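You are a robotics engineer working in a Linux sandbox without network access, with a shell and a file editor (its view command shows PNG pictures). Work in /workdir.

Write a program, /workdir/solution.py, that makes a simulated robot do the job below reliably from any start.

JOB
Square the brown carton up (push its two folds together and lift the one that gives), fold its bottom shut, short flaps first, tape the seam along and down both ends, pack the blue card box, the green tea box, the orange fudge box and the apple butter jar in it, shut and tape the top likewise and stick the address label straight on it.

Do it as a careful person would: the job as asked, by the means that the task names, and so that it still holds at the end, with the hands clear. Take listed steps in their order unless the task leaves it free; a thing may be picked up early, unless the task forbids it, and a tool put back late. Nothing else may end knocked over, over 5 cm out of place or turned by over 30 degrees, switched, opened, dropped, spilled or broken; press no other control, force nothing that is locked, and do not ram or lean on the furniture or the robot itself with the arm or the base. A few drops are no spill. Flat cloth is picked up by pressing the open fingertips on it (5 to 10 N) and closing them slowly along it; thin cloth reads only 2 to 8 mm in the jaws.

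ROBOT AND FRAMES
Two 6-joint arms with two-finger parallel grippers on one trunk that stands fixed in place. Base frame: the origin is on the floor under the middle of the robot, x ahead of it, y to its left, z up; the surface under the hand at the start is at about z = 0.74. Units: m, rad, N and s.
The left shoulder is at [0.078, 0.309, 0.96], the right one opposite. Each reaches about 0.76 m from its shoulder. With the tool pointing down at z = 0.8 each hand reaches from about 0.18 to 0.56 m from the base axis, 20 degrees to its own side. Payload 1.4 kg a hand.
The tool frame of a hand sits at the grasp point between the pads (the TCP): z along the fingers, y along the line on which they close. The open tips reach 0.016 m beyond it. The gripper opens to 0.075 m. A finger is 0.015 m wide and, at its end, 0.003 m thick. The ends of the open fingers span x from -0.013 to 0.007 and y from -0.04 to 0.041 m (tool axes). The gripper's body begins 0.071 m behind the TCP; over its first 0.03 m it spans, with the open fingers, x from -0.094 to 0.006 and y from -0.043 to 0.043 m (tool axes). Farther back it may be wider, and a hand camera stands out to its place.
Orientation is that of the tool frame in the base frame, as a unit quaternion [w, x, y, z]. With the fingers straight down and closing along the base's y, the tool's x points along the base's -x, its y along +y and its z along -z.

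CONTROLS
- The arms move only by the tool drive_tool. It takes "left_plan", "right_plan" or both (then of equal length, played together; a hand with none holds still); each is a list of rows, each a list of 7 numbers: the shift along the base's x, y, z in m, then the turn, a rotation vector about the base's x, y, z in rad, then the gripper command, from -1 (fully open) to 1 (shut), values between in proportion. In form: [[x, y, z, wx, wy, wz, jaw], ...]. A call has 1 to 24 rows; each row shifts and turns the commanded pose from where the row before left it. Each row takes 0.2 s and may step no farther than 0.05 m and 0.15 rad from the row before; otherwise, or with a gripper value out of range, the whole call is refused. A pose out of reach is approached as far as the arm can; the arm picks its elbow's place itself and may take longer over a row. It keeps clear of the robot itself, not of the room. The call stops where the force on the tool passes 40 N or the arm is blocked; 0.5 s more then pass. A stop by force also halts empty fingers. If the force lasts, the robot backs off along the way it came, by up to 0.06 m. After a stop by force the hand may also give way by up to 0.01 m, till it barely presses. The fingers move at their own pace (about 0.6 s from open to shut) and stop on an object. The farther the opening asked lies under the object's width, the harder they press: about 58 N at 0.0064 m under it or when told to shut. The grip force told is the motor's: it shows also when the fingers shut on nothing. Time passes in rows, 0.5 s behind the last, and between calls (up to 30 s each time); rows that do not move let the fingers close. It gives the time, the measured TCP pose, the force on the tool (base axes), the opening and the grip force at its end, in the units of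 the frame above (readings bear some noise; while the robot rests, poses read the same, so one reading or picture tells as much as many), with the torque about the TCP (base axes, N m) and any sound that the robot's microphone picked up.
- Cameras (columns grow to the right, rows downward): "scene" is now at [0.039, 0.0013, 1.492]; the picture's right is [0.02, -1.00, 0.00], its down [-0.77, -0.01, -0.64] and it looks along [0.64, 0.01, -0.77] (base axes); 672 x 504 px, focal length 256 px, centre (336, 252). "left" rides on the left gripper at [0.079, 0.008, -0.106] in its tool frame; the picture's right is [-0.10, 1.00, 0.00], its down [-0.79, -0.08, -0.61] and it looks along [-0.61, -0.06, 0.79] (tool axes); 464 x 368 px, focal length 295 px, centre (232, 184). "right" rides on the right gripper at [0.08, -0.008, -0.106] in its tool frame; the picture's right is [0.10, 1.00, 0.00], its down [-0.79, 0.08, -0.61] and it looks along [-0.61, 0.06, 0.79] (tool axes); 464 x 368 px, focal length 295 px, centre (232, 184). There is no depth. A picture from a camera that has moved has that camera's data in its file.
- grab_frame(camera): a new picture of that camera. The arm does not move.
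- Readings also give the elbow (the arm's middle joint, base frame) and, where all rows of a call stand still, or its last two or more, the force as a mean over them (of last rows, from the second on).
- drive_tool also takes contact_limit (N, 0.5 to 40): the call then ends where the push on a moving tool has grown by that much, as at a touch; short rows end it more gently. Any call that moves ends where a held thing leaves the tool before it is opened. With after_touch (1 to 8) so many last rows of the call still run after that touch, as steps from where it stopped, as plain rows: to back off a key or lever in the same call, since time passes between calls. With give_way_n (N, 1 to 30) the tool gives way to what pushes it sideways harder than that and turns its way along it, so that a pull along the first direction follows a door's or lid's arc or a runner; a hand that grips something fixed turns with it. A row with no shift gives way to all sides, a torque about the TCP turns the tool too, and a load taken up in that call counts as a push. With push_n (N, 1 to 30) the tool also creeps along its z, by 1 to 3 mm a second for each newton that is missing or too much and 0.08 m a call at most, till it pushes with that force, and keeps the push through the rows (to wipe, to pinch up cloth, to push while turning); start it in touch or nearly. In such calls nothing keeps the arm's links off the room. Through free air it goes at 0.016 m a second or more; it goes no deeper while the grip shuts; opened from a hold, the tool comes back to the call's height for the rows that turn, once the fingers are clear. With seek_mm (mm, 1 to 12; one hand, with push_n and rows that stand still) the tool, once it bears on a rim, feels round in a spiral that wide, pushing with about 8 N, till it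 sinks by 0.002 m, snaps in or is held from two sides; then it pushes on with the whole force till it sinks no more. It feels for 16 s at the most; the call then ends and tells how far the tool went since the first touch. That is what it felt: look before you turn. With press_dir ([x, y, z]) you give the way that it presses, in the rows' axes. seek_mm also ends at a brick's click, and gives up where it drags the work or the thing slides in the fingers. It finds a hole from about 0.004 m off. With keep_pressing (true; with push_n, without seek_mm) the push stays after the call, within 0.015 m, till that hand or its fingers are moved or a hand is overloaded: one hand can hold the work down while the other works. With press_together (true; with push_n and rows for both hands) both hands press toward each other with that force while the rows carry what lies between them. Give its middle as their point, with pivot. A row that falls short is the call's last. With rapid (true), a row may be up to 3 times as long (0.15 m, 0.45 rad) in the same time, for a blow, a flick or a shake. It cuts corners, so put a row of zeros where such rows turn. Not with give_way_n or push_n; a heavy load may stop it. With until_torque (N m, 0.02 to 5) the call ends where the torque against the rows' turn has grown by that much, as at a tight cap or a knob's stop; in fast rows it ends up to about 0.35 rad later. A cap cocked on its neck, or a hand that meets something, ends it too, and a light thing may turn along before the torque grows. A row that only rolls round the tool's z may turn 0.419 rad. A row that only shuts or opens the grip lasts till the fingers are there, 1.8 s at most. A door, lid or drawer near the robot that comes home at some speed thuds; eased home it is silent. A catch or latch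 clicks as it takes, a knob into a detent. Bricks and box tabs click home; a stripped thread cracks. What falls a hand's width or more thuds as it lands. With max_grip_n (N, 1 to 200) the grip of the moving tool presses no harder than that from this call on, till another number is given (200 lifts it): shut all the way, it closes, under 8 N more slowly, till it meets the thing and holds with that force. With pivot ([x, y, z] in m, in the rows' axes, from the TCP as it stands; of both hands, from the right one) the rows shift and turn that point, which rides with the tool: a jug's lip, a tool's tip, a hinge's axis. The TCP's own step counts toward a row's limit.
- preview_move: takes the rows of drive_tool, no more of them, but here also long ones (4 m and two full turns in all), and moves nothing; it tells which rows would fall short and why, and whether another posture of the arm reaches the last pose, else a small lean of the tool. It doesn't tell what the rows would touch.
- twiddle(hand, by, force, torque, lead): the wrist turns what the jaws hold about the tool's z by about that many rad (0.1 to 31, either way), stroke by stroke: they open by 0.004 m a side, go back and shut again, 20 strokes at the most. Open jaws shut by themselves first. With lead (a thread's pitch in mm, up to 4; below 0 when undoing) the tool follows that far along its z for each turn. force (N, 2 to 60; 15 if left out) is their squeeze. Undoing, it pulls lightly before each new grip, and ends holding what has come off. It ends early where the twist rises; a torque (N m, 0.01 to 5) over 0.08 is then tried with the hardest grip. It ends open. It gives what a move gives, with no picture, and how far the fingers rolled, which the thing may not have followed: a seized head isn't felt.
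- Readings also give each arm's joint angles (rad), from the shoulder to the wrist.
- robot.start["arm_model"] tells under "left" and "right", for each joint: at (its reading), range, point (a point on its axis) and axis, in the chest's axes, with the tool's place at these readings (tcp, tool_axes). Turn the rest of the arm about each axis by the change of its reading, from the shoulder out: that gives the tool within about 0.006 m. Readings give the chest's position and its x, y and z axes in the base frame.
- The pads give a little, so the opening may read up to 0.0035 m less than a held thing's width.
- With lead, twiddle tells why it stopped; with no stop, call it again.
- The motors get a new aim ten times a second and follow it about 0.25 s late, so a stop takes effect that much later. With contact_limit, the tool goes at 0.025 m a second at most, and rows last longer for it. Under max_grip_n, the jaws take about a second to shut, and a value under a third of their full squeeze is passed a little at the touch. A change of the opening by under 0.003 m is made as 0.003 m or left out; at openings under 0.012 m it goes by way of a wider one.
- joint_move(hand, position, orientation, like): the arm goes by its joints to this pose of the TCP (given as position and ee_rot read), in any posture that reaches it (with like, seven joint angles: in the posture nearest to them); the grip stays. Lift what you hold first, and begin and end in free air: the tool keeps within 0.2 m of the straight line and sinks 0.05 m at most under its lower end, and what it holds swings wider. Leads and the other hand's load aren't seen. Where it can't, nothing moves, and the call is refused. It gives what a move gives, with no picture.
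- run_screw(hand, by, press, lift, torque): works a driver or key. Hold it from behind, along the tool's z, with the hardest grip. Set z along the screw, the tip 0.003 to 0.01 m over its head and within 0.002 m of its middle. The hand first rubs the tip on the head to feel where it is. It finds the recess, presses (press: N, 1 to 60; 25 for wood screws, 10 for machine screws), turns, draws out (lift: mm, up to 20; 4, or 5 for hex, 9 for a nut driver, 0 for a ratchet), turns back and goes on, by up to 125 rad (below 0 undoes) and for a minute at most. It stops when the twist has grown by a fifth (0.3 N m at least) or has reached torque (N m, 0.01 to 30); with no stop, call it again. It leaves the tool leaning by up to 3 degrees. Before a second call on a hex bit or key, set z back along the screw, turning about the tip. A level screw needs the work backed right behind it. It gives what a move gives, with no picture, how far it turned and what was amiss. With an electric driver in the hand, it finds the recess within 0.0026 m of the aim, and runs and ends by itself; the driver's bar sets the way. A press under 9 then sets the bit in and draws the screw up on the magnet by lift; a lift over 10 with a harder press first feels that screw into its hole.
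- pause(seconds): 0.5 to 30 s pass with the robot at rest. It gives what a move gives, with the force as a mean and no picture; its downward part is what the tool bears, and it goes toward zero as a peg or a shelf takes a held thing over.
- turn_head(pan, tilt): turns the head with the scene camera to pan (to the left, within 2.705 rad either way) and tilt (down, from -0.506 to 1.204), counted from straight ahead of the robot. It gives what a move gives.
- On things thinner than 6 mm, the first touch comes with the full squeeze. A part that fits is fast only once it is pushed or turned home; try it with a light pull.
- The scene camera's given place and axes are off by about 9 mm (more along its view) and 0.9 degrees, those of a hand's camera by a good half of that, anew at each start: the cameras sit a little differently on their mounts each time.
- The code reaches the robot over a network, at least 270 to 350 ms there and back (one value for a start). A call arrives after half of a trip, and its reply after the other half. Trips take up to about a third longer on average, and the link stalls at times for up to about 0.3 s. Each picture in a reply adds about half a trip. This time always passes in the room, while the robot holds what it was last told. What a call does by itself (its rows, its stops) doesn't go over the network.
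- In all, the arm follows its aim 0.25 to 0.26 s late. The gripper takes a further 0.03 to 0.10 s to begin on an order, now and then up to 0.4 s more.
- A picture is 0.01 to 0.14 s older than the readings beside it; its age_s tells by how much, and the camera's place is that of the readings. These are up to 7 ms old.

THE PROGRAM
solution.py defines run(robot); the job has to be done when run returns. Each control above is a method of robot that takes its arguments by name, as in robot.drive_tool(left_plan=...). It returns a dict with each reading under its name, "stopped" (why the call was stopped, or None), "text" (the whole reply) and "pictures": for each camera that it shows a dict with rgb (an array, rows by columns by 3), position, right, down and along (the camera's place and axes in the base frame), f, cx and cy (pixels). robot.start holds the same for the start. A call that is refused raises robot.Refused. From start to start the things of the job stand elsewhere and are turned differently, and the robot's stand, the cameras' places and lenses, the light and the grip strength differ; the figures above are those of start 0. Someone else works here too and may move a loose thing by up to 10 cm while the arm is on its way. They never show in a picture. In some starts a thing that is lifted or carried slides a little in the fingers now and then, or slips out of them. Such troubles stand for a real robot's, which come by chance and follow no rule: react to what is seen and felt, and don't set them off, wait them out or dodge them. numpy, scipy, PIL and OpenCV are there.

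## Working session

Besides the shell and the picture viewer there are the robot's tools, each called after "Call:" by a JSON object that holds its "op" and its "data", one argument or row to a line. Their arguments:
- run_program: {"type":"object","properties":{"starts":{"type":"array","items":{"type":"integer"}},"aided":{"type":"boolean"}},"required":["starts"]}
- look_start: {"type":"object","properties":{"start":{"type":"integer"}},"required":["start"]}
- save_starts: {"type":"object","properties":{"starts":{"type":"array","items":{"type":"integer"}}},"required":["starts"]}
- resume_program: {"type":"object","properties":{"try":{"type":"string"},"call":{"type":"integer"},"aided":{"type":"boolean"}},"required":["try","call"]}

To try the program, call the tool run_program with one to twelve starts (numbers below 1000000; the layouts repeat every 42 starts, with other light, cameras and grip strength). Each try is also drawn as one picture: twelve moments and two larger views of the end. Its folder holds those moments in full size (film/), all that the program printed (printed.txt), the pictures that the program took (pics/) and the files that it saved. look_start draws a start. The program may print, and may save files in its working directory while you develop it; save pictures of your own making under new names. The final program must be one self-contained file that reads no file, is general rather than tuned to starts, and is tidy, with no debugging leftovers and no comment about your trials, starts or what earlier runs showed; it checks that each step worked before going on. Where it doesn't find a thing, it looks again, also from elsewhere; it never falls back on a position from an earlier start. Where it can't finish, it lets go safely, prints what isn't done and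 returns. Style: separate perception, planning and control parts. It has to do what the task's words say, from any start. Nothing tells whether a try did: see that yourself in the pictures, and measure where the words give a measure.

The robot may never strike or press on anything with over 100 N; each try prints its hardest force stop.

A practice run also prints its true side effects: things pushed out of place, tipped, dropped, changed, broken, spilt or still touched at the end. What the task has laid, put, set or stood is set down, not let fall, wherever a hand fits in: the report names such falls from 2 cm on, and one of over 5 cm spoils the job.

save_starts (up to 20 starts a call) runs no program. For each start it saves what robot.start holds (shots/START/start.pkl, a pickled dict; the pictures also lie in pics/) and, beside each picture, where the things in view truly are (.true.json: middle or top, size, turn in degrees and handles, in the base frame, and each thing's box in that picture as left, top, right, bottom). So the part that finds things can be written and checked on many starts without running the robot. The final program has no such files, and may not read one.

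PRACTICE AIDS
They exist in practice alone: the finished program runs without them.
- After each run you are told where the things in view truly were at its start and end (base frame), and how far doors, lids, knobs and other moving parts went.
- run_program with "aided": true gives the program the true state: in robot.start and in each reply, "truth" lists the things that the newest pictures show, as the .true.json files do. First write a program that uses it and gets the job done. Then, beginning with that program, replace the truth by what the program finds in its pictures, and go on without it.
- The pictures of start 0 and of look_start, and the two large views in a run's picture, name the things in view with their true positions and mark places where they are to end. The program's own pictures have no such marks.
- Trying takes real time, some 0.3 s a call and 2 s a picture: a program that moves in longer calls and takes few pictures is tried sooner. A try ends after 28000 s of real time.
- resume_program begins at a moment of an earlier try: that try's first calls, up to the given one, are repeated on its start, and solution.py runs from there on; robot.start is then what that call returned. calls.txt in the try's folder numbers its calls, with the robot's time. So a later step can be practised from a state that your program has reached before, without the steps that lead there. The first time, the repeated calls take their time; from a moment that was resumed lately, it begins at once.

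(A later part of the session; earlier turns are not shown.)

```bash
cd /workdir
cat t_places.py; cat mock.py | head -40
```

```text
from core import *
import pickle,time,sys
LAY=pickle.load(open('layouts.pkl','rb'))
def scene(n):
    tb,lf,fd,gun,ct,*G=LAY[n]; ct=Carton(*ct); tb=Table(*tb)
    lf=Leaflet(*lf) if lf else Leaflet(tb.x+.42,tb.y-.02,0)
    gun=Gun(*gun) if gun else Gun(max(tb.x+.36,ct.x+.14),ct.y-.43,0)
    return Scene(tb,lf,None,Feeder(*fd),gun,ct,{g.name:replace(g,x=x,y=y,yaw=w) for g,(x,y,w) in zip(GOODS,G)})
import core,collections
_cheapest=core.cheapest
def cheapest(options,planner,compare=10):
    C=collections.Counter()
    def p(o):
        try: return planner(o)
        except Setback as e: C[str(e)[:60]]+=1; raise
    try: return _cheapest(options,p,compare)
    except Setback:
        if len(options)>2: raise Setback(str(dict(C)))
        raise
core.cheapest=cheapest
f=lambda t:'%2.0f %3.0f %3.0f'%(t.x*100,t.y*100,t.yaw)
if __name__=='__main__':
  for n in map(int,sys.argv[1:]) if sys.argv[1:] else range(42):
    S=scene(n); t=time.time(); out='%2d '%n
    try:
        P=choose_places(S); out+=' | '.join(f(c) for c in(P.flat,P.upturned,P.lying,P.upright))+(' stay' if P.flat is S.carton else '     ')
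        g,pl=plan_gun_parking(S,P); out+=' gun '+('home      ' if g is S.gun else f(g)); S.gun=g; out+=' clear '
        for g in sorted(S.goods.values(),key=lambda g:-g.y):
            if P.in_the_way(g): S.goods[g.name],pl=plan_clearing(g,S,P); out+=g.name[0]+pl.paths[0].arm.name[0].upper()
        S.carton=P.upright; out+=' pack '
        for name in STOWAGE:
            g=S.goods[name]
            try: plan_packing(g,S.carton,S.room(g,S.carton)); out+=name[0]
            except Setback: plan_passing(g,S); out+=name[0].upper()
            del S.goods[name]
    except Setback as e:
        import traceback; out+=' !! %s %s'%(e,[fr.name for fr in traceback.extract_tb(e.__traceback__)][1:3])
    print(out,'%.0fs'%(time.time()-t),flush=True)
"""mock.py START: run solution.py against a kinematic stand-in"""
import sys,pickle,runpy,os,time,numpy as np
from scipy.spatial.transform import Rotation as Rot
G=runpy.run_path('/workdir/solution.py'); os.chdir('/tmp')
class Mock:
    class Refused(Exception): pass
    def __init__(s,n):
        s.start=pickle.load(open(f'/workdir/shots/{n}/start.pkl','rb')); s.t=0; s.n=0; s.start['truth']=__import__('json').load(open(f'/workdir/shots/{n}/pics/000_scene.true.json'))['things']
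        s.c={a:a.chain(np.array(s.start[a.name+'_joint angles'])[[0,1,3,4,5,6]])[:2] for a in G['ARMS']}; s.g={a:.075 for a in s.c}
    def rep(s):
        r={'stopped':None,'text':'','time':s.t,'pictures':s.start['pictures']}; s.n+=1
        for a,(p,R) in s.c.items():
            q,m=a.solve(p,R); x,y,z,w=Rot.from_matrix(R).as_quat(); h=a.name
            r.update({h+'_position':p,h+'_ee_rot':[w,x,y,z],h+'_joint angles':np.insert(q,2,0),h+'_finger_gap':s.g[a]})
        return r
    def drive_tool(s,left_plan=None,right_plan=None,**k):
        for a,pl in zip(G['ARMS'],(left_plan,right_plan)):
            for row in pl or []:
                assert np.linalg.norm(row[:3])<=.05 and np.linalg.norm(row[3:6])<=.15,row
                p,R=s.c[a]; s.c[a]=p+row[:3],Rot.from_rotvec(row[3:6]).as_matrix()@R; s.g[a]=.0375*(1-row[6])
                if a.solve(*s.c[a])[1]<-.01: print('IK',a.name,a.solve(*s.c[a]))
        s.t+=.2*len(left_plan or right_plan)+.9; return s.rep()
    def __getattr__(s,n): return lambda **k:s.rep()
if __name__=='__main__':
    for n in sys.argv[1:]:
        t=time.time(); m=Mock(n); G['run'](m); print(m.n,'calls',round(time.time()-t,1),'s')
```

```bash
cd /workdir && export OMP_NUM_THREADS=1 && (timeout 570 python t_places.py $(seq 0 2 41) > p0.txt & timeout 570 python t_places.py $(seq 1 2 41) > p1.txt; wait); cat p0.txt p1.txt | sort -n
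```

```text
 0 49 -22  -7 | 45 -13  34 | 48 -13  10 | 45 -17  28 stay gun 60 -64  20 clear bL pack BGOA 55s
 1 42 -15  -5 | 45 -13  34 | 47 -13  10 | 45 -15  28      gun 55 -58  20 clear aL pack BGOA 24s
 2 45 -13  -5 | 45 -13  34 | 47 -13  10 | 45 -15  28      gun 58 -58  20 clear  pack BGOA 22s
 3 45 -17  -5 | 45 -13  34 | 47 -13  10 | 45 -15  28      gun 60 -61  20 clear bL pack BgOA 25s
 4 44 -13   0 | 45 -13  34 | 47 -13  10 | 45 -15  28      gun 58 -58  20 clear aLbL pack BGOA 24s
 5 45 -13  -5 | 45 -13  34 | 47 -13  10 | 45 -17  28      gun 65 -53  30 clear  pack BGOA 28s
 6  !! {'the left hand has no room for the move': 324, 'the right hand has no reach for the move': 300} ['choose_places', 'cheapest'] 32s
 7 44 -15  -5 | 45 -13  34 | 47 -13  10 | 45 -15  28      gun 58 -58  20 clear  pack BGOA 23s
 8 42 -17  -5 | 45 -13  34 | 47 -13  10 | 45 -17  28      gun 58 -64  20 clear bLaLgL pack bGOA 24s
 9 42 -15  -5 | 45 -13  34 | 47 -13  10 | 45 -15  28      gun 55 -58  20 clear gLaR pack BgOA 24s
10 44  -7  10 | 45 -13  34 | 45 -13  10 | 45 -17  28      gun 58 -66  20 clear oLgLaL !! {'there is no place for the blue card box': 513, "the place is too near the table's edge": 987} ['plan_clearing', 'cheapest'] 27s
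11 44 -15  -5 | 45 -13  34 | 47 -13  10 | 45 -15  28      gun 55 -58  20 clear bLaL pack bGOA 23s
12 44 -15  -5 | 45 -13  34 | 47 -13  10 | 45 -15  28      gun 50 -66  30 clear gLaLbR pack BGOA 24s
13 44 -11   5 | 45 -13  34 | 47 -13  10 | 44 -19  34      gun 53 -66  20 clear gLoLaL !! {'there is no place for the blue card box': 540, "the place is too near the table's edge": 960} ['plan_clearing', 'cheapest'] 25s
14 42 -15  -5 | 45 -13  34 | 47 -13  20 | 45 -15  28      gun 58 -61  20 clear bL pack BGOA 27s
15 45 -17  -5 | 45 -13  34 | 47 -13  10 | 45 -15  28      gun 60 -61  20 clear bLaR pack BGOA 23s
16 44 -13   0 | 45 -13  34 | 47 -13  10 | 45 -15  28      gun 63 -61  20 clear aLbL pack bGOA 23s
17  !! {"the place is too near the table's edge": 38, 'there is no room to move the thing': 884, 'the right hand has no reach for the move': 6, 'the left hand has no room for the move': 147, 'the right hand has no room for the move': 18} ['choose_places', 'cheapest'] 86s
18 48 -15  -5 | 45 -13  34 | 47 -13   0 | 45 -17  28      !! {'the right hand has no reach for the move': 85, 'there is no place for the tape gun': 501, "the place is too near the table's edge": 339} ['plan_gun_parking', 'cheapest'] 48s
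19 47 -15  -5 | 45 -13  34 | 47 -13  10 | 45 -15  28      gun 55 -58  20 clear aL pack BGOA 23s
20 45 -17  -5 | 45 -13  34 | 47 -13  10 | 44 -19  28      gun 60 -61  20 clear bL pack BGOA 21s
21 44 -15  -5 | 45 -13  34 | 47 -13  10 | 45 -17  28      gun 50 -61  20 clear aLbL pack BGOa 24s
22 44 -13   0 | 45 -13  34 | 47 -13  10 | 45 -15  28      gun 60 -53  30 clear bL pack BGOA 23s
23 45 -17  -5 | 45 -13  34 | 47 -15   0 | 45 -21  28      gun 55 -66  20 clear gLoR !! {'there is no place for the blue card box': 680, "the place is too near the table's edge": 820} ['plan_clearing', 'cheapest'] 26s
24 45 -17  -5 | 45 -13  34 | 47 -13  10 | 45 -15  28      gun 58 -64  20 clear aL pack bGOA 24s
25 42 -13   0 | 44 -13  34 | 47 -13  10 | 45 -15  28      gun 53 -56  30 clear  pack bGOA 24s
26 48 -13   0 | 45 -13  34 | 48 -13  10 | 45 -17  28      gun 60 -64  20 clear gLaR pack BGOA 53s
27 40 -17  -5 | 44 -13  34 | 47 -13  10 | 45 -17  28      gun 55 -58  30 clear aL pack BGoa 26s
28 45 -13  -5 | 45 -13  34 | 47 -13  10 | 45 -15  28      gun 60 -51  30 clear aL pack bGOA 22s
29 40 -15  -5 | 44 -13  34 | 47 -13  10 | 44 -15  28      gun 55 -53  40 clear bLaL pack BGOA 28s
30 45 -13   0 | 45 -13  34 | 47 -13  10 | 45 -15  28      gun 58 -56  30 clear  pack bGOA 22s
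31 39 -23 -15 | 40 -13  28 | 47 -13  10 | 44 -17  28      gun 50 -58  30 clear  pack bGOA 29s
32 45 -13   0 | 45 -13  34 | 47 -13  10 | 45 -15  28      gun 65 -53  30 clear aLbL pack BGOA 23s
33 45 -13   0 | 45 -13  34 | 47 -13  10 | 45 -15  28      gun 58 -61  20 clear bLaLoL pack BGOA 25s
34 44 -15  -5 | 45 -13  34 | 47 -13  10 | 45 -15  28      gun 55 -58  20 clear bLaL pack BGOa 25s
35 42 -13  -5 | 45 -13  34 | 47 -13  10 | 45 -15  28      gun 58 -51  30 clear aL pack BGOA 24s
37 45 -13  -5 | 45 -13  34 | 47 -13  10 | 45 -15  28      gun 58 -64  20 clear bLaL pack bGOA 22s
39 47 -15  -5 | 45 -13  34 | 47 -13  10 | 45 -15  28      gun 55 -56  20 clear aR pack BGOa 23s
```

```bash
cd /workdir && python - <<'E'
from ed import *
sub('e_job.py','class DevEye(Eye):','''import builtins
def print(*a,**k):
    s=' '.join(map(str,a)); open('log.txt','a').write(s+'\\n')
    if PEEK or FINE or s[0] not in ' #': builtins.print(*(['@%d'%ROBOT.n] if s[0] not in ' #' else []),s[:700])
class DevEye(Eye):''')
E
cat build.py; python build.py e_job.py TRIES=3 ORACLE=False
```

```text
"""build.py [dev_file [RUN STEP] [NAME=value ..]] : solution.py = src parts (+ dev hook, + checkpoint of an earlier run)"""
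import sys,glob,base64,pickle
code=''.join(open(f).read() for f in sorted(glob.glob('/workdir/src/[0-9]*.py')))
open('/workdir/core.py','w').write(code+'\n\n'+open('/workdir/src/hook.py').read())
sets=[a for a in sys.argv[1:] if '=' in a]; args=[a for a in sys.argv[1:] if '=' not in a]
if args:
    code+='\n\n'+open('/workdir/src/hook.py').read()+open(args[0]).read()+'\n'+'\n'.join(sets)+'\n'
    if len(args)>1:
        d=sorted(glob.glob('/workdir/runs/%s*'%args[1]))[-1]; C=pickle.load(open(d+'/checks.pkl','rb'))
        name,=[k for k in C if k.startswith(args[2])]
        n,blob=C[name]; code+='\nCHECK=(%r,%d,%r)\n'%(name,n,base64.b64encode(blob).decode()); print('resume',d.split('/')[-1],'call',n,len(blob))
open('/workdir/solution.py','w').write(code); compile(code,'s','exec')
```

Call:
{"op": "run_program", "data": {
  "starts": [1,2,3,4],
  "aided": true
}}

```text
start 1: the program ran to its end; ended at 500 s after 196 calls; force stops 0; side effects: none; picture: runs/090_start1/film.png
truly, at the start (base frame, m): brown carton middle [0.37, -0.12, 0.742], turned -90.0 degrees; blue card box middle [0.244, 0.107, 0.75], turned -179.0 degrees; brown carton inside top [0.325, -0.12, 0.823], turned -90.0 degrees; green tea box middle [0.381, 0.152, 0.759], turned -2.0 degrees; orange fudge box middle [0.44, 0.25, 0.755], turned 19.0 degrees; apple butter jar middle [0.415, 0.077, 0.764], turned -105.0 degrees; address label middle [0.515, 0.14, 0.815], turned -90.0 degrees; brown carton back wall middle [0.37, -0.28, 0.751], turned to 178.0 degrees (shut 90.0, open 0.0); brown carton left wall middle [0.37, -0.09, 0.748], turned to 2.0 degrees (shut 90.0, open 0.0); brown carton front bottom flap middle [0.279, -0.12, 0.742], turned to 0.0 degrees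 (shut 90.0, open 0.0); brown carton back bottom flap middle [0.279, -0.28, 0.751], turned to 0.0 degrees (shut 90.0, open 0.0); brown carton left bottom flap middle [0.283, -0.09, 0.748], turned to 0.0 degrees (shut 90.0, open 0.0); brown carton front top flap middle [0.461, -0.12, 0.742], turned to 0.0 degrees (shut 90.0, open 0.0); brown carton back top flap middle [0.461, -0.28, 0.751], turned to 0.0 degrees (shut 90.0, open 0.0); brown carton left top flap middle [0.457, -0.09, 0.748], turned to 0.0 degrees (shut 90.0, open 0.0); label feeder middle [0.541, 0.14, 0.777], turned -90.0 degrees
truly, at the end (base frame, m): brown carton middle [0.406, -0.145, 0.742], turned -94.0 degrees; blue card box middle [0.244, 0.107, 0.75], turned -179.0 degrees; brown carton inside top [0.362, -0.142, 0.823], turned -94.0 degrees; green tea box middle [0.381, 0.152, 0.759], turned -2.0 degrees; orange fudge box middle [0.44, 0.25, 0.755], turned 19.0 degrees; apple butter jar middle [0.326, 0.258, 0.764], turned -104.0 degrees; address label middle [0.515, 0.14, 0.815], turned -90.0 degrees; red tape gun middle [0.398, -0.585, 0.769], turned 30.0 degrees
truly, parts that move: brown carton back wall turns from 90 (shut) to 0 (open) degrees: 178 at the start, 178 to 178 on the way, 178 at the end; brown carton left wall turns from 90 (shut) to 0 (open) degrees: 2 at the start, 2 to 2 on the way, 2 at the end; brown carton front bottom flap turns from 90 (shut) to 0 (open) degrees: 0 at the start, 0 to 0 on the way, 0 at the end; brown carton back bottom flap turns from 90 (shut) to 0 (open) degrees: 0 at the start, 0 to 0 on the way, 0 at the end; brown carton left bottom flap turns from 90 (shut) to 0 (open) degrees: 0 at the start, 0 to 0 on the way, 0 at the end; brown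 carton front top flap turns from 90 (shut) to 0 (open) degrees: 0 at the start, 0 to 0 on the way, 0 at the end; brown carton back top flap turns from 90 (shut) to 0 (open) degrees: 0 at the start, 0 to 0 on the way, 0 at the end; brown carton left top flap turns from 90 (shut) to 0 (open) degrees: 0 at the start, 0 to 0 on the way, 0 at the end
@122 Trying to bring the carton within reach: the carton does not slide to its place.
@157 Trying to bring the carton within reach: the carton does not slide to its place.
@192 Trying to bring the carton within reach: the carton does not slide to its place.
@196 Not done: bring the carton within reach; square the carton; stand it bottom up; fold the bottom shut; tape the bottom; lay it on its side; stand it upright; pack the blue card box; pack the green tea box; pack the orange fudge box; pack the apple butter jar; fold the top shut; tape the top; stick the label on; put the tape gun back.

start 2: the program ran to its end; ended at 430 s after 171 calls; force stops 0; side effects: none; picture: runs/090_start2/film.png
truly, at the start (base frame, m): blue card box middle [0.394, 0.15, 0.75], turned 123.0 degrees; brown carton inside top [0.421, -0.137, 0.823], turned -97.0 degrees; green tea box middle [0.422, 0.303, 0.759], turned 22.0 degrees; orange fudge box middle [0.514, 0.112, 0.755], turned -155.0 degrees; apple butter jar middle [0.563, 0.23, 0.764], turned 166.0 degrees; address label middle [0.672, 0.128, 0.815], turned -122.0 degrees; brown carton left bottom flap middle [0.382, -0.102, 0.748], turned to 0.0 degrees (shut 90.0, open 0.0); brown carton front bottom flap middle [0.375, -0.131, 0.742], turned to 0.0 degrees (shut 90.0, open 0.0); brown carton left wall middle [0.469, -0.113, 0.748], turned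 to 2.0 degrees (shut 90.0, open 0.0); brown carton back bottom flap middle [0.354, -0.29, 0.751], turned to 0.0 degrees (shut 90.0, open 0.0); brown carton left top flap middle [0.556, -0.124, 0.748], turned to 0.0 degrees (shut 90.0, open 0.0); brown carton back wall middle [0.445, -0.301, 0.751], turned to 178.0 degrees (shut 90.0, open 0.0); brown carton back top flap middle [0.535, -0.313, 0.751], turned to 0.0 degrees (shut 90.0, open 0.0)
truly, at the end (base frame, m): blue card box middle [0.394, 0.15, 0.75], turned 123.0 degrees; brown carton inside top [0.474, -0.095, 0.824], turned -104.0 degrees; green tea box middle [0.422, 0.303, 0.759], turned 22.0 degrees; orange fudge box middle [0.514, 0.112, 0.755], turned -155.0 degrees; apple butter jar middle [0.563, 0.23, 0.764], turned 166.0 degrees; address label middle [0.672, 0.128, 0.815], turned -122.0 degrees
truly, parts that move: brown carton left bottom flap turns from 90 (shut) to 0 (open) degrees: 0 at the start, -3.5 to 0.3 on the way, -0.7 at the end; brown carton front bottom flap turns from 90 (shut) to 0 (open) degrees: 0 at the start, -0.6 to 0 on the way, -0.3 at the end; brown carton left wall turns from 90 (shut) to 0 (open) degrees: 2 at the start, 2 to 18.4 on the way, 2.6 at the end; brown carton back bottom flap turns from 90 (shut) to 0 (open) degrees: 0 at the start, -0.8 to 0.2 on the way, -0.6 at the end; brown carton left top flap turns from 90 (shut) to 0 (open) degrees: 0 at the start, 0 to 0 on the way, 0 at the end; brown carton back wall turns from 90 (shut) to 0 (open) degrees: 178 at the start, 161.6 to 178 on the way, 177.4 at the end; brown carton back top flap turns from 90 (shut) to 0 (open) degrees: 0 at the start, 0 to 0 on the way, 0 at the end; brown carton right bottom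 flap turns from 90 (shut) to 0 (open) degrees: 1.6 at the start, 1 to 1.6 on the way, 1 at the end
@98 Trying to square the carton: moved.
@130 Trying to square the carton: moved.
@164 Trying to square the carton: moved.
@171 Not done: square the carton; stand it bottom up; fold the bottom shut; tape the bottom; lay it on its side; stand it upright; pack the blue card box; pack the green tea box; pack the orange fudge box; pack the apple butter jar; fold the top shut; tape the top; stick the label on; put the tape gun back.

start 3: the program ran to its end; ended at 498 s after 196 calls; force stops 0; side effects: none; picture: runs/090_start3/film.png
truly, at the start (base frame, m): brown carton middle [0.475, -0.194, 0.742], turned -79.0 degrees; blue card box middle [0.364, -0.001, 0.75], turned 37.0 degrees; brown carton inside top [0.431, -0.203, 0.823], turned -79.0 degrees; green tea box middle [0.314, 0.116, 0.759], turned -23.0 degrees; orange fudge box middle [0.463, 0.196, 0.755], turned 121.0 degrees; apple butter jar middle [0.355, 0.218, 0.764], turned -108.0 degrees; address label middle [0.601, 0.063, 0.815], turned -120.0 degrees; brown carton left bottom flap middle [0.383, -0.182, 0.748], turned to 0.0 degrees (shut 90.0, open 0.0); brown carton front bottom flap middle [0.385, -0.212, 0.742], turned to 0.0 degrees (shut 90.0, open 0.0); brown carton left wall middle [0.469, -0.164, 0.748], turned to 2.0 degrees (shut 90.0, open 0.0); brown carton left top flap middle [0.555, -0.147, 0.748], turned to 0.0 degrees (shut 90.0, open 0.0); brown carton back bottom flap middle [0.417, -0.369, 0.751], turned to 0.0 degrees (shut 90.0, open 0.0); label feeder middle [0.624, 0.05, 0.777], turned -120.0 degrees; brown carton front top flap middle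 [0.564, -0.176, 0.742], turned to 0.0 degrees (shut 90.0, open 0.0); brown carton back wall middle [0.507, -0.351, 0.751], turned to 178.0 degrees (shut 90.0, open 0.0); brown carton back top flap middle [0.596, -0.333, 0.751], turned to 0.0 degrees (shut 90.0, open 0.0)
truly, at the end (base frame, m): brown carton middle [0.468, -0.177, 0.742], turned -87.0 degrees; blue card box middle [0.449, 0.054, 0.75], turned -8.0 degrees; brown carton inside top [0.423, -0.179, 0.823], turned -87.0 degrees; green tea box middle [0.314, 0.116, 0.759], turned -23.0 degrees; orange fudge box middle [0.463, 0.196, 0.755], turned 121.0 degrees; apple butter jar middle [0.355, 0.218, 0.764], turned -108.0 degrees; address label middle [0.601, 0.063, 0.815], turned -120.0 degrees
truly, parts that move: brown carton left bottom flap turns from 90 (shut) to 0 (open) degrees: 0 at the start, 0 to 0 on the way, 0 at the end; brown carton front bottom flap turns from 90 (shut) to 0 (open) degrees: 0 at the start, 0 to 0 on the way, 0 at the end; brown carton left wall turns from 90 (shut) to 0 (open) degrees: 2 at the start, 2 to 2 on the way, 2 at the end; brown carton left top flap turns from 90 (shut) to 0 (open) degrees: 0 at the start, 0 to 0 on the way, 0 at the end; brown carton back bottom flap turns from 90 (shut) to 0 (open) degrees: 0 at the start, 0 to 0 on the way, 0 at the end; brown carton front top flap turns from 90 (shut) to 0 (open) degrees: 0 at the start, 0 to 0 on the way, 0 at the end; brown carton back wall turns from 90 (shut) to 0 (open) degrees: 178 at the start, 178 to 178 on the way, 178 at the end; brown carton back top flap turns from 90 (shut) to 0 (open) degrees: 0 at the start, 0 to 0 on the way, 0 at the end
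@122 Trying to bring the carton within reach: the carton does not slide to its place.
@157 Trying to bring the carton within reach: the carton does not slide to its place.
@192 Trying to bring the carton within reach: the carton does not slide to its place.
@196 Not done: bring the carton within reach; square the carton; stand it bottom up; fold the bottom shut; tape the bottom; lay it on its side; stand it upright; pack the blue card box; pack the green tea box; pack the orange fudge box; pack the apple butter jar; fold the top shut; tape the top; stick the label on; put the tape gun back.

start 4: the program ran to its end; ended at 518 s after 215 calls; force stops 0; side effects: none; picture: runs/090_start4/film.png
truly, at the start (base frame, m): brown carton middle [0.47, -0.136, 0.742], turned -78.0 degrees; blue card box middle [0.323, 0.049, 0.75], turned 89.0 degrees; brown carton inside top [0.427, -0.145, 0.823], turned -78.0 degrees; green tea box middle [0.36, 0.28, 0.759], turned -124.0 degrees; orange fudge box middle [0.621, 0.199, 0.755], turned -133.0 degrees; apple butter jar middle [0.417, 0.053, 0.764], turned -8.0 degrees; address label middle [0.629, 0.071, 0.815], turned -84.0 degrees; brown carton left bottom flap middle [0.379, -0.125, 0.748], turned to 0.0 degrees (shut 90.0, open 0.0); brown carton front bottom flap middle [0.381, -0.155, 0.742], turned to 0.0 degrees (shut 90.0, open 0.0); brown carton back bottom flap middle [0.414, -0.312, 0.751], turned to 0.0 degrees (shut 90.0, open 0.0); brown carton left wall middle [0.464, -0.107, 0.748], turned to 2.0 degrees (shut 90.0, open 0.0); brown carton back wall middle [0.504, -0.292, 0.751], turned to 178.0 degrees (shut 90.0, open 0.0); brown carton left top flap middle [0.55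, -0.088, 0.748], turned to 0.0 degrees (shut 90.0, open 0.0); brown carton front top flap middle [0.56, -0.117, 0.742], turned to 0.0 degrees (shut 90.0, open 0.0); label feeder middle [0.655, 0.073, 0.777], turned -84.0 degrees; brown carton back top flap middle [0.593, -0.273, 0.751], turned to 0.0 degrees (shut 90.0, open 0.0)
truly, at the end (base frame, m): brown carton middle [0.457, -0.131, 0.742], turned -88.0 degrees; blue card box middle [0.327, 0.131, 0.75], turned 88.0 degrees; brown carton inside top [0.412, -0.132, 0.823], turned -88.0 degrees; green tea box middle [0.36, 0.28, 0.759], turned -124.0 degrees; orange fudge box middle [0.621, 0.199, 0.755], turned -133.0 degrees; apple butter jar middle [0.454, 0.11, 0.764], turned -8.0 degrees; address label middle [0.629, 0.071, 0.815], turned -84.0 degrees
truly, parts that move: brown carton left bottom flap turns from 90 (shut) to 0 (open) degrees: 0 at the start, 0 to 0 on the way, 0 at the end; brown carton front bottom flap turns from 90 (shut) to 0 (open) degrees: 0 at the start, 0 to 0 on the way, 0 at the end; brown carton back bottom flap turns from 90 (shut) to 0 (open) degrees: 0 at the start, 0 to 0 on the way, 0 at the end; brown carton left wall turns from 90 (shut) to 0 (open) degrees: 2 at the start, 2 to 2 on the way, 2 at the end; brown carton back wall turns from 90 (shut) to 0 (open) degrees: 178 at the start, 178 to 178 on the way, 178 at the end; brown carton left top flap turns from 90 (shut) to 0 (open) degrees: 0 at the start, 0 to 0 on the way, 0 at the end; brown carton front top flap turns from 90 (shut) to 0 (open) degrees: 0 at the start, 0 to 0 on the way, 0 at the end; brown carton back top flap turns from 90 (shut) to 0 (open) degrees: 0 at the start, 0 to 0 on the way, 0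 at the end
@141 Trying to bring the carton within reach: the carton does not slide to its place.
@176 Trying to bring the carton within reach: the carton does not slide to its place.
@211 Trying to bring the carton within reach: the carton does not slide to its place.
@215 Not done: bring the carton within reach; square the carton; stand it bottom up; fold the bottom shut; tape the bottom; lay it on its side; stand it upright; pack the blue card box; pack the green tea box; pack the orange fudge box; pack the apple butter jar; fold the top shut; tape the top; stick the label on; put the tape gun back.
```

```bash
cd /workdir; for s in 1 2 3 4; do echo "== $s"; head -24 runs/090_start$s/log.txt | cut -c1-110; done; sed -n '/^def plan_squaring/,/^def plan_raising/p' src/60_scripts.py
```

```text
== 1
# find the things 0 0s
 ~ tape  6,16,3
 ~ apple -7,-0,3
 C 370 -120 0 ly s2 [0 0 0 0]  ~ -5,1,0 
# make room 55 174s
 ~ apple -7,-0,-1
 c 59 apple   7,0,1 
 ~ tape  6,18,4
 ~ tape  6,10,1
 c 78 tape g  -6,-10,-1 
 ~ tape  3,13,0
# bring the carton within reach 90 271s
 C 370 -120 -0 ly s2 [0 0 0 0]  ~ -5,1,0 
 C 405 -144 -4 ly s2 [0 0 0 0]  ~ -6,2,0 
 C 405 -144 -4 ly s2 [0 0 0 0]  ~ -6,2,1 
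 C 405 -144 -4 ly s2 [0 0 0 0]  ~ -6,2,0 
Trying to bring the carton within reach: the carton does not slide to its place.
 C 406 -144 -4 ly s2 [0 0 0 0]  ~ -6,2,0 
 C 406 -144 -4 ly s2 [0 0 0 0]  ~ -6,2,0 
 C 406 -144 -4 ly s2 [0 0 0 0]  ~ -5,2,0 
 C 406 -144 -4 ly s2 [0 0 0 0]  ~ -6,2,0 
Trying to bring the carton within reach: the carton does not slide to its place.
 C 406 -144 -4 ly s2 [0 0 0 0]  ~ -6,2,0 
 c 164 carton  6,-1,-0 
== 2
# find the things 0 0s
 ~ apple -6,-1,14
 C 466 -142 -7 ly s2 [0 0 0 0]  ~ -4,3,-0 
# make room 54 163s
 c 59 tape g  -5,-12,-2 
# bring the carton within reach 73 221s
 C 466 -142 -7 ly s2 [0 0 0 0]  ~ -4,3,-0 
# square the carton 74 221s
 C 466 -142 -7 ly s2 [0 0 0 0]  ~ -4,3,-0 
 c 98 carton MOVED 18,7,-2 
Trying to square the carton: moved.
 C 482 -128 -10 ly s2 [0 0 0 0]  ~ -4,2,1 
 c 130 carton MOVED 17,-0,-1 
Trying to square the carton: moved.
 C 499 -119 -12 ly s2 [0 0 0 0]  ~ -3,4,0 
 c 164 carton MOVED 16,1,-1 
Trying to square the carton: moved.
Not done: square the carton; stand it bottom up; fold the bottom shut; tape the bottom; lay it on its side; st
== 3
# find the things 0 0s
 C 475 -194 11 ly s2 [0 0 0 0]  ~ -2,0,1 
# make room 55 168s
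 c 78 tape g  -6,-3,2 
# bring the carton within reach 90 265s
 C 475 -194 11 ly s2 [0 0 0 0]  ~ -2,0,1 
 C 465 -180 9 ly s2 [0 0 0 0]  ~ -4,1,0 
 C 465 -180 8 ly s2 [0 0 0 0]  ~ -3,2,0 
 C 466 -179 7 ly s2 [0 0 0 0]  ~ -4,2,1 
Trying to bring the carton within reach: the carton does not slide to its place.
 C 466 -179 7 ly s2 [0 0 0 0]  ~ -3,2,0 
 C 467 -178 6 ly s2 [0 0 0 0]  ~ -4,2,1 
 C 467 -178 5 ly s2 [0 0 0 0]  ~ -4,2,1 
 C 467 -177 5 ly s2 [0 0 0 0]  ~ -3,2,-0 
Trying to bring the carton within reach: the carton does not slide to its place.
 C 468 -177 4 ly s2 [0 0 0 0]  ~ -3,2,0 
 C 468 -177 4 ly s2 [0 0 0 0]  ~ -3,2,0 
 C 468 -177 3 ly s2 [0 0 0 0]  ~ -3,2,1 
 C 468 -177 3 ly s2 [0 0 0 0]  ~ -4,3,0 
Trying to bring the carton within reach: the carton does not slide to its place.
Not done: bring the carton within reach; square the carton; stand it bottom up; fold the bottom shut; tape the
== 4
# find the things 0 0s
 ~ apple -6,-2,0
 C 471 -136 12 ly s2 [0 0 0 0]  ~ -5,-1,1 
# make room 54 155s
 ~ apple -6,-2,-2
 c 57 apple   6,2,2 
 ~ apple -6,-2,8
 c 97 tape g  -6,-6,-1 
# bring the carton within reach 109 287s
 C 471 -136 12 ly s2 [0 0 0 0]  ~ -4,-2,0 
 C 456 -130 9 ly s2 [0 0 0 0]  ~ -4,-2,-0 
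 C 455 -130 8 ly s2 [0 0 0 0]  ~ -5,-1,0 
 C 455 -130 7 ly s2 [0 0 0 0]  ~ -5,-1,1 
Trying to bring the carton within reach: the carton does not slide to its place.
 C 456 -130 7 ly s2 [0 0 0 0]  ~ -5,-1,0 
 C 455 -130 7 ly s2 [0 0 0 0]  ~ -4,-1,-0 
 C 456 -130 6 ly s2 [0 0 0 0]  ~ -5,-1,0 
 C 456 -130 6 ly s2 [0 0 0 0]  ~ -4,-1,-0 
Trying to bring the carton within reach: the carton does not slide to its place.
 C 456 -130 5 ly s2 [0 0 0 0]  ~ -5,-1,-0 
 C 456 -131 4 ly s2 [0 0 0 0]  ~ -4,-0,0 
 C 457 -131 4 ly s2 [0 0 0 0]  ~ -5,-0,0 
 C 457 -131 3 ly s2 [0 0 0 0]  ~ -4,-0,-0 
Trying to bring the carton within reach: the carton does not slide to its place.
def plan_squaring(flat, room, most=140):
    """The left fingertip pins the ledge of the lower flap; the right one pushes the far fold up."""
    lead = -Carton.WALL / 2 - Carton.FLAP
    lean, left, y = choices((25, 21), (-10, -25, -40), (-0.02, 0.015))
    turn = tilted(lean, left, -90)

    def pin(ahead, heights, pushes=NIL):
        return room, Path(LEFT, vectors(lead + np.array(ahead), y, heights), turn, 0, pushes).within(flat.frame)
    plan = choose((25 - lean) / 5 + (left + 10) ** 2 / 900 + 30 * (y + 0.02),
                  pin(-0.015, V(0.06, 0.006, 0), downward([0, 0, 8])),
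                  pin([-0.012, -0.008, 0.012], 0.006),
                  pin([0.012], 0.003, V(1, 0, -10)),
                  pin([0.012, -0.01, -0.01], V(0.007, 0.03, 0.07)))

    lean, roll = choices((0, -8, 8, 16), (0, -25, 25))
    shared = room.beside(plan.paths[2])

    def fold(shear, clear=0.0, force=0.0):
        over = ramp(shear, 100, 130)
        y = -0.11 - 0.16 * cosd(shear) - 0.0035 * sind(shear) + over * 0.015 * cosd(shear) - 0.002 * (1 - over)
        z = 0.0035 + 0.16 * sind(shear) - 0.0035 * cosd(shear) - over * 0.015 * sind(shear) - 0.012 * (1 - over)
        points = vectors(lead + 0.02 + 0.06 * over, y - clear, np.maximum(z, 0) + np.maximum(clear - 0.015, 0) * 3)
        return shared, Path(RIGHT, points, tilted(lean, 22, roll), 0, vectors(0, force, 0)).within(flat.frame)
    start = flat.shear if flat.shear > 12 else 0.0
    arc = np.r_[start + V(2, 5, 8, 12, 16), np.arange(start + 22, most, 8), most]
    plan += choose((lean / 10) ** 2 + (roll / 25) ** 2,
                   fold(start, V(0.035, 0.015, 0.011, -0.004), V(0, 0, 0, 6 if start == 0 else 0)),
                   fold(arc, 0, np.interp(arc, (0, 20, 60), (6, 5, 1.5))),
                   fold(np.r_[np.linspace(most, 75, 7), 75], V(0, 0, 0, 0, 0, 0, 0, 0.025)))
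    return plan + sweep(room, np.vstack([replace(flat, shear=shear).points() for shear in (2, 60, 100, most)]))


def plan_raising(arm, tube, target, room):
```

```bash
cd /workdir && ls -l --time-style=full-iso runs/090_start*/log.txt | awk '{print $7,$9}'; grep -n "STIFFNESS =\|^TIP\|PARKED =" src/20_robot.py; python build.py e_job.py 090_start2 "square" "FINE='square'" "PEEK='square'" "STOP='stand it bottom up'" TRIES=1 ORACLE=False
```

```text
05:59:18.511575481 runs/090_start1/log.txt
05:58:06.787509479 runs/090_start2/log.txt
05:59:41.931513492 runs/090_start3/log.txt
06:00:50.672066069 runs/090_start4/log.txt
6:TIP = V(0, 0, 0.016)                    # fingertips in the tool frame
38:    STIFFNESS = V(80, 80, 80, 10, 10, 10)
43:    PARKED = V(-1.5, -0.4, 1.95, 0.9, np.pi / 2, 0)
resume 090_start2 call 74 99077
```

Call:
{"op": "resume_program", "data": {
  "try": "090_start2",
  "call": 74,
  "aided": true
}}

```text
start 2: the program ran to its end; ended at 284 s after 52 calls; force stops 0; side effects: care carton right bottom is still touched; care carton front bottom is still touched; picture: runs/091_start2/film.png
truly, at the start (base frame, m): blue card box middle [0.394, 0.15, 0.75], turned 123.0 degrees; brown carton inside top [0.421, -0.137, 0.823], turned -97.0 degrees; green tea box middle [0.422, 0.303, 0.759], turned 22.0 degrees; orange fudge box middle [0.514, 0.112, 0.755], turned -155.0 degrees; apple butter jar middle [0.563, 0.23, 0.764], turned 166.0 degrees; address label middle [0.672, 0.128, 0.815], turned -122.0 degrees; brown carton left bottom flap middle [0.382, -0.102, 0.748], turned to 0.0 degrees (shut 90.0, open 0.0); brown carton front bottom flap middle [0.375, -0.131, 0.742], turned to 0.0 degrees (shut 90.0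, open 0.0); brown carton left wall middle [0.469, -0.113, 0.748], turned to 2.0 degrees (shut 90.0, open 0.0); brown carton back bottom flap middle [0.354, -0.29, 0.751], turned to 0.0 degrees (shut 90.0, open 0.0); brown carton left top flap middle [0.556, -0.124, 0.748], turned to 0.0 degrees (shut 90.0, open 0.0); brown carton back wall middle [0.445, -0.301, 0.751], turned to 178.0 degrees (shut 90.0, open 0.0); brown carton back top flap middle [0.535, -0.313, 0.751], turned to 0.0 degrees (shut 90.0, open 0.0)
truly, at the end (base frame, m): blue card box middle [0.394, 0.15, 0.75], turned 123.0 degrees; brown carton inside top [0.435, -0.127, 0.824], turned -99.0 degrees; green tea box middle [0.422, 0.303, 0.759], turned 22.0 degrees; orange fudge box middle [0.514, 0.112, 0.755], turned -155.0 degrees; apple butter jar middle [0.563, 0.23, 0.764], turned 166.0 degrees; address label middle [0.672, 0.128, 0.815], turned -122.0 degrees; brown carton front bottom flap middle [0.389, -0.119, 0.742], turned to -0.0 degrees (shut 90.0, open 0.0); brown carton left bottom flap middle [0.398, -0.086, 0.77], turned to -0.3 degrees (shut 90.0, open 0.0); brown carton right bottom flap middle [0.363, -0.304, 0.767], turned to 1.5 degrees (shut 90.0, open 0.0); brown carton back bottom flap middle [0.365, -0.27, 0.795], turned to -0.5 degrees (shut 90.0, open 0.0); brown carton right wall middle [0.449, -0.318, 0.766], turned to 17.7 degrees (shut 90.0, open 0.0); brown carton left wall middle [0.484, -0.1, 0.77], turned to 17.7 degrees (shut 90.0, open 0.0); brown carton back wall middle [0.455, -0.284, 0.794], turned to 162.3 degrees (shut 90.0, open 0.0); brown carton right top flap middle [0.536, -0.332, 0.766], turned to -0.0 degrees (shut 90.0, open 0.0); brown carton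 left top flap middle [0.571, -0.114, 0.77], turned to 0.0 degrees (shut 90.0, open 0.0); brown carton back top flap middle [0.545, -0.299, 0.794], turned to 0.0 degrees (shut 90.0, open 0.0)
truly, parts that move: brown carton left bottom flap turns from 90 (shut) to 0 (open) degrees: 0 at the start, -0.3 to 0.2 on the way, -0.3 at the end; brown carton front bottom flap turns from 90 (shut) to 0 (open) degrees: 0 at the start, 0 to 0 on the way, -0 at the end; brown carton left wall turns from 90 (shut) to 0 (open) degrees: 2 at the start, 2 to 17.7 on the way, 17.7 at the end; brown carton back bottom flap turns from 90 (shut) to 0 (open) degrees: 0 at the start, -0.5 to 0.5 on the way, -0.5 at the end; brown carton left top flap turns from 90 (shut) to 0 (open) degrees: 0 at the start, 0 to 0 on the way, 0 at the end; brown carton back wall turns from 90 (shut) to 0 (open) degrees: 178 at the start, 162.3 to 178 on the way, 162.3 at the end; brown carton back top flap turns from 90 (shut) to 0 (open) degrees: 0 at the start, 0 to 0 on the way, 0 at the end; brown carton front top flap turns from 90 (shut) to 0 (open) degrees: 0 at the start, 0 to 0 on the way, 0 at the end
# square the carton 74 222s
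 C 466 -142 -7 ly s2 [0 0 0 0]  ~ -4,3,-0 
   81 - l[-2,1,-3] 465 -141 -7 ly s2 [0 0 0 0] 
   83 - l[0,0,0] 465 -141 -7 ly s2 [0 0 0 0] 
   85 - l[-1,-2,2] 465 -141 -7 ly s2 [0 0 0 0] 
   86 . l[-1,-2,2] 465 -141 -7 ly s2 [0 0 0 0] 
   88 - l[3,-4,2] 465 -141 -7 ly s2 [0 0 0 0] 
   89 . l[3,-4,2] 465 -141 -7 ly s2 [0 0 0 0] 
   91 - l[3,1,2] 465 -141 -7 ly s2 [0 0 0 0] 
   92 . l[3,1,2] 465 -141 -7 ly s2 [0 0 0 0] 
   98 - l[1,-1,-1] 465 -141 -7 ly s2 [0 0 0 0] 
   100 - l[-1,3,-5] 465 -141 -7 ly s2 [0 0 0 0] 
   102 - l[0,1,-2] 465 -141 -7 ly s2 [0 0 0 0] 
   104 - l[0,0,1] 468 -142 -8 ly s2 [0 0 0 0] 
   106 - l[0,0,1] 472 -144 -9 ly s2 [0 0 0 0] 
   108 - l[1,0,0] 475 -145 -9 ly s2 [0 0 0 0] 
   109 . l[1,0,0] 475 -145 -9 ly s2 [0 0 0 0] 
   111 - l[-2,-3,1] 475 -145 -9 ly s2 [-0 0 0 0] 
   112 . l[-2,-3,1] 475 -145 -9 ly s2 [-0 0 0 0] 
   114 - r[-1,2,-2] 475 -145 -9 ly s2 [-0 0 0 -0] 
   116 - r[-1,1,-1] 475 -145 -9 ly s2 [-0 0 0 -0] 
   118 - r[0,0,0] 475 -145 -9 ly s2 [-0 0 0 -0] 
   119 . r[0,0,0] 475 -145 -9 ly s2 [-0 0 0 -0] 
   121 - r[1,-7,1] 478 -136 -9 ly s2 [-0 0 0 -0] 
   122 . r[1,-7,1] 478 -136 -9 ly s2 [-0 0 0 -0] 
   124 - r[0,-2,4] 479 -132 -9 ly s18 [-0 2 -0 -0] 
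   125 . r[0,-2,4] 479 -132 -9 ly s18 [-0 2 -0 -0] 
 c 126 carton MOVED 18,8,-2 
@126 Trying to square the carton: moved.
@126 Not done: square the carton; stand it bottom up; fold the bottom shut; tape the bottom; lay it on its side; stand it upright; pack the blue card box; pack the green tea box; pack the orange fudge box; pack the apple butter jar; fold the top shut; tape the top; stick the label on; put the tape gun back.
```

```bash
cd /workdir && python - <<'E'
from ed import *
between('60','def plan_drag(flat','def plan_squaring','''def plan_drag(flat, target, room):
    """Slide the flat carton under a fingertip of each hand."""
    frames = flat.toward(target, V(0, 0, 0, 0.25, 0.5, 0.75, 1, 1, 1))
    points = frames.place(flat.frame.local(flat.points())[:, None])
    space = room.space(points).min(0)
    if space.min() < min(space[0], space[-1], 0.01) - 0.002:
        raise Setback('there is no room to slide the carton')
    heights = V(0.06, 0.016, 0.008, 0.008, 0.008, 0.008, 0.008, 0.016, 0.06)
    lean, roll, x, inward = choices((0, 10, 20), range(-60, 61, 30), (-0.01, -0.07), (0, 0.04))
    plan = Plan(moved=[points])
    for arm in ARMS:
        path = Path(arm, vectors(x, (0.15 - inward) * arm.side - 0.08, heights), tilted(lean, 0, roll), 0,
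                    downward(7 * (heights < 0.01))).within(frames)
        plan += choose((lean / 25) ** 2 + (roll / 100) ** 2 - 3 * x + 5 * inward, (room.beside(*plan), path))
    return plan


''')
sub('30','''    def toward(self''','''    def is_near(self, other, distance, angle):
        return self.apart(other) < distance and abs(self.yaw - other.yaw) < angle

    def toward(self''')
sub('80',"if gun.apart(target) < 0.02 and abs(gun.yaw - target.yaw) < 6:","if gun.is_near(target, 0.02, 6):")
sub('80',"if gun.apart(target) > 0.03 or abs(gun.yaw - target.yaw) > 12:","if not gun.is_near(target, 0.03, 12):")
sub('80',"""                'bring the carton within reach': self.drag,
""","")
between('80','    def drag(self):','        land, nudge','''    def drag(self, flat, target):
        """Slide the flat carton toward a place and tell where it has got to."""
        driver = self.driver
        paths = plan_drag(flat, target, self.room(flat)).paths
        self.go(*paths)
        self.eye.confirm(flat)
        driver.follow(*[path[:2] for path in paths], step=0.015, every=3, steer=ARMS)
        driver.follow(*[path[2:-2] for path in paths], step=0.008, every=3, press=ARMS)
        driver.follow(*[path[[-3] * 3] for path in paths], every=1, press=ARMS)
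        driver.relax(*ARMS)
        driver.follow(*[path[-1:] for path in paths])
        return self.look(target, flat)

    def square(self):
        driver = self.driver
        flat = self.look(shear=4) if self.scene.carton.shear > 5 else self.look()
        for _ in range(2):
            if flat.shear < 10 and not flat.is_near(self.places.flat, 0.018, 5):
                flat = self.drag(flat, self.places.flat)
''')
sub('80','''        felt = ahead - across * (driver.error(RIGHT) @ across - 0.002)
        driver.follow(arc[:6].shifted(felt), step=0.008)
        self.eye.confirm(flat)
        driver.follow(arc[6:].shifted(felt), step=0.012)
''','''        slid = 0.002 - driver.error(RIGHT) @ across
        if slid > 0.024:
            raise Setback('the carton slides away')
        felt = ahead + slid * across
        driver.follow(arc[:6].shifted(felt), step=0.008)
        driver.follow(arc[6:].shifted(felt), step=0.012)
''')
E
python build.py e_job.py 090_start3 "make" "PEEK='square'" "STOP='stand it bottom up'" TRIES=1 ORACLE=False
python - <<'E'
import sys; sys.path.insert(0,'/workdir')
from dv import *; import core as c
for s in '1234':
    job=check('090_start'+s,'bring'); S=job.scene; P=c.plan_drag(S.carton,job.places.flat,S.room(S.carton)); print(P.cost,[p.points[0]*100 for p in P])
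E
```

```text
resume 090_start3 call 55 115462
0.33000000000000007 [array([29.4, -4.9, 80. ]), array([ 35.6, -34.9,  80. ])]
0.49 [array([40.1, -6.2, 80. ]), array([ 42.3, -36.7,  80. ])]
3.1631257045724914 [array([ 39., -14.,  80.]), array([ 51. , -42.1,  80. ])]
0.49 [array([38.2, -8.4, 80. ]), array([ 50.6, -36.3,  80. ])]
```

```bash
cd /workdir && python build.py e_job.py 090_start3 "bring" "PEEK='square'" "STOP='stand it bottom up'" TRIES=1 ORACLE=False "FIX=\"job.skip='square the carton'\""
```

```text
resume 090_start3 call 90 115557
```

Call:
{"op": "resume_program", "data": {
  "try": "090_start3",
  "call": 90,
  "aided": true
}}

```text
start 3: the program ran to its end; ended at 416 s after 71 calls; force stops 0; side effects: none; picture: runs/092_start3/film.png
truly, at the start (base frame, m): brown carton middle [0.475, -0.194, 0.742], turned -79.0 degrees; blue card box middle [0.364, -0.001, 0.75], turned 37.0 degrees; brown carton inside top [0.431, -0.203, 0.823], turned -79.0 degrees; green tea box middle [0.314, 0.116, 0.759], turned -23.0 degrees; orange fudge box middle [0.463, 0.196, 0.755], turned 121.0 degrees; apple butter jar middle [0.355, 0.218, 0.764], turned -108.0 degrees; address label middle [0.601, 0.063, 0.815], turned -120.0 degrees; brown carton left bottom flap middle [0.383, -0.182, 0.748], turned to 0.0 degrees (shut 90.0, open 0.0); brown carton front bottom flap middle [0.385, -0.212, 0.742], turned to 0.0 degrees (shut 90.0, open 0.0); brown carton left wall middle [0.469, -0.164, 0.748], turned to 2.0 degrees (shut 90.0, open 0.0); brown carton left top flap middle [0.555, -0.147, 0.748], turned to 0.0 degrees (shut 90.0, open 0.0); brown carton back bottom flap middle [0.417, -0.369, 0.751], turned to 0.0 degrees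 (shut 90.0, open 0.0); label feeder middle [0.624, 0.05, 0.777], turned -120.0 degrees; brown carton front top flap middle [0.564, -0.176, 0.742], turned to 0.0 degrees (shut 90.0, open 0.0); brown carton back wall middle [0.507, -0.351, 0.751], turned to 178.0 degrees (shut 90.0, open 0.0); brown carton back top flap middle [0.596, -0.333, 0.751], turned to 0.0 degrees (shut 90.0, open 0.0)
truly, at the end (base frame, m): brown carton middle [0.477, -0.173, 0.742], turned -96.0 degrees; blue card box middle [0.449, 0.054, 0.75], turned -8.0 degrees; green tea box middle [0.314, 0.116, 0.759], turned -23.0 degrees; orange fudge box middle [0.463, 0.196, 0.755], turned 121.0 degrees; apple butter jar middle [0.355, 0.218, 0.764], turned -108.0 degrees; address label middle [0.601, 0.063, 0.815], turned -120.0 degrees
truly, parts that move: brown carton left bottom flap turns from 90 (shut) to 0 (open) degrees: 0 at the start, -1 to 8 on the way, 6.8 at the end; brown carton front bottom flap turns from 90 (shut) to 0 (open) degrees: 0 at the start, 0 to 0.1 on the way, -0 at the end; brown carton left wall turns from 90 (shut) to 0 (open) degrees: 2 at the start, 2 to 135 on the way, 92.3 at the end; brown carton left top flap turns from 90 (shut) to 0 (open) degrees: 0 at the start, 0 to 8.1 on the way, 1.3 at the end; brown carton back bottom flap turns from 90 (shut) to 0 (open) degrees: 0 at the start, -3.6 to 0 on the way, -1.3 at the end; brown carton front top flap turns from 90 (shut) to 0 (open) degrees: 0 at the start, 0 to 0.7 on the way, 0.7 at the end; brown carton back wall turns from 90 (shut) to 0 (open) degrees: 178 at the start, 45 to 178 on the way, 87.7 at the end; brown carton back top flap turns from 90 (shut) to 0 (open) degrees: 0 at the start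, -4.4 to 0 on the way, -1.3 at the end
# square the carton 90 266s
 C 475 -194 11 ly s2 [0 0 0 0]  ~ -2,0,1 
   99 . l[-1,-1,2] r[0,0,2] 475 -193 11 ly s2 [0 0 0 0] 
   105 . l[-2,5,1] r[-3,6,-2] 459 -180 -6 ly s2 [-0 0 0 0] 
   109 . l[-1,3,2] r[-1,5,-2] 459 -179 -6 ly s2 [-0 0 0 0] 
   112 . l[0,0,4] r[1,2,2] 459 -179 -6 ly s2 [-0 0 0 0] 
 C 459 -180 -6 ly s2 [0 0 0 0]  ~ -3,3,0 
   125 . l[1,-1,1] 459 -179 -6 ly s2 [-0 0 0 0] 
   127 . l[1,-5,-1] 459 -179 -6 ly s2 [-0 0 0 0] 
   129 . l[3,-3,4] 459 -179 -6 ly s2 [-0 0 0 0] 
   138 . l[1,-2,1] 468 -181 -8 ly s2 [-0 0 0 0] 
   140 . l[-1,-2,2] 468 -181 -8 ly s2 [-0 0 0 -1] 
   144 . r[2,0,1] 468 -181 -8 ly s2 [-0 0 0 -1] 
   146 . r[0,-3,0] 469 -180 -8 ly s2 [-0 0 0 -1] 
   148 . r[-3,0,7] 470 -176 -8 ly s17 [-0 1 -0 -1] 
   151 . r[13,5,-8] 476 -174 -6 ly s135 [0 2 -4 7] 
   154 . r[-1,-2,-1] 476 -173 -6 ly s92 [-0 2 -1 7] 
   157 . l[-1,-2,5] 477 -173 -5 ly s92 [-0 2 -1 7] 
 C 477 -173 -6 ly s92 [0 0 0 0]  ~ -3,3,0 s92
```

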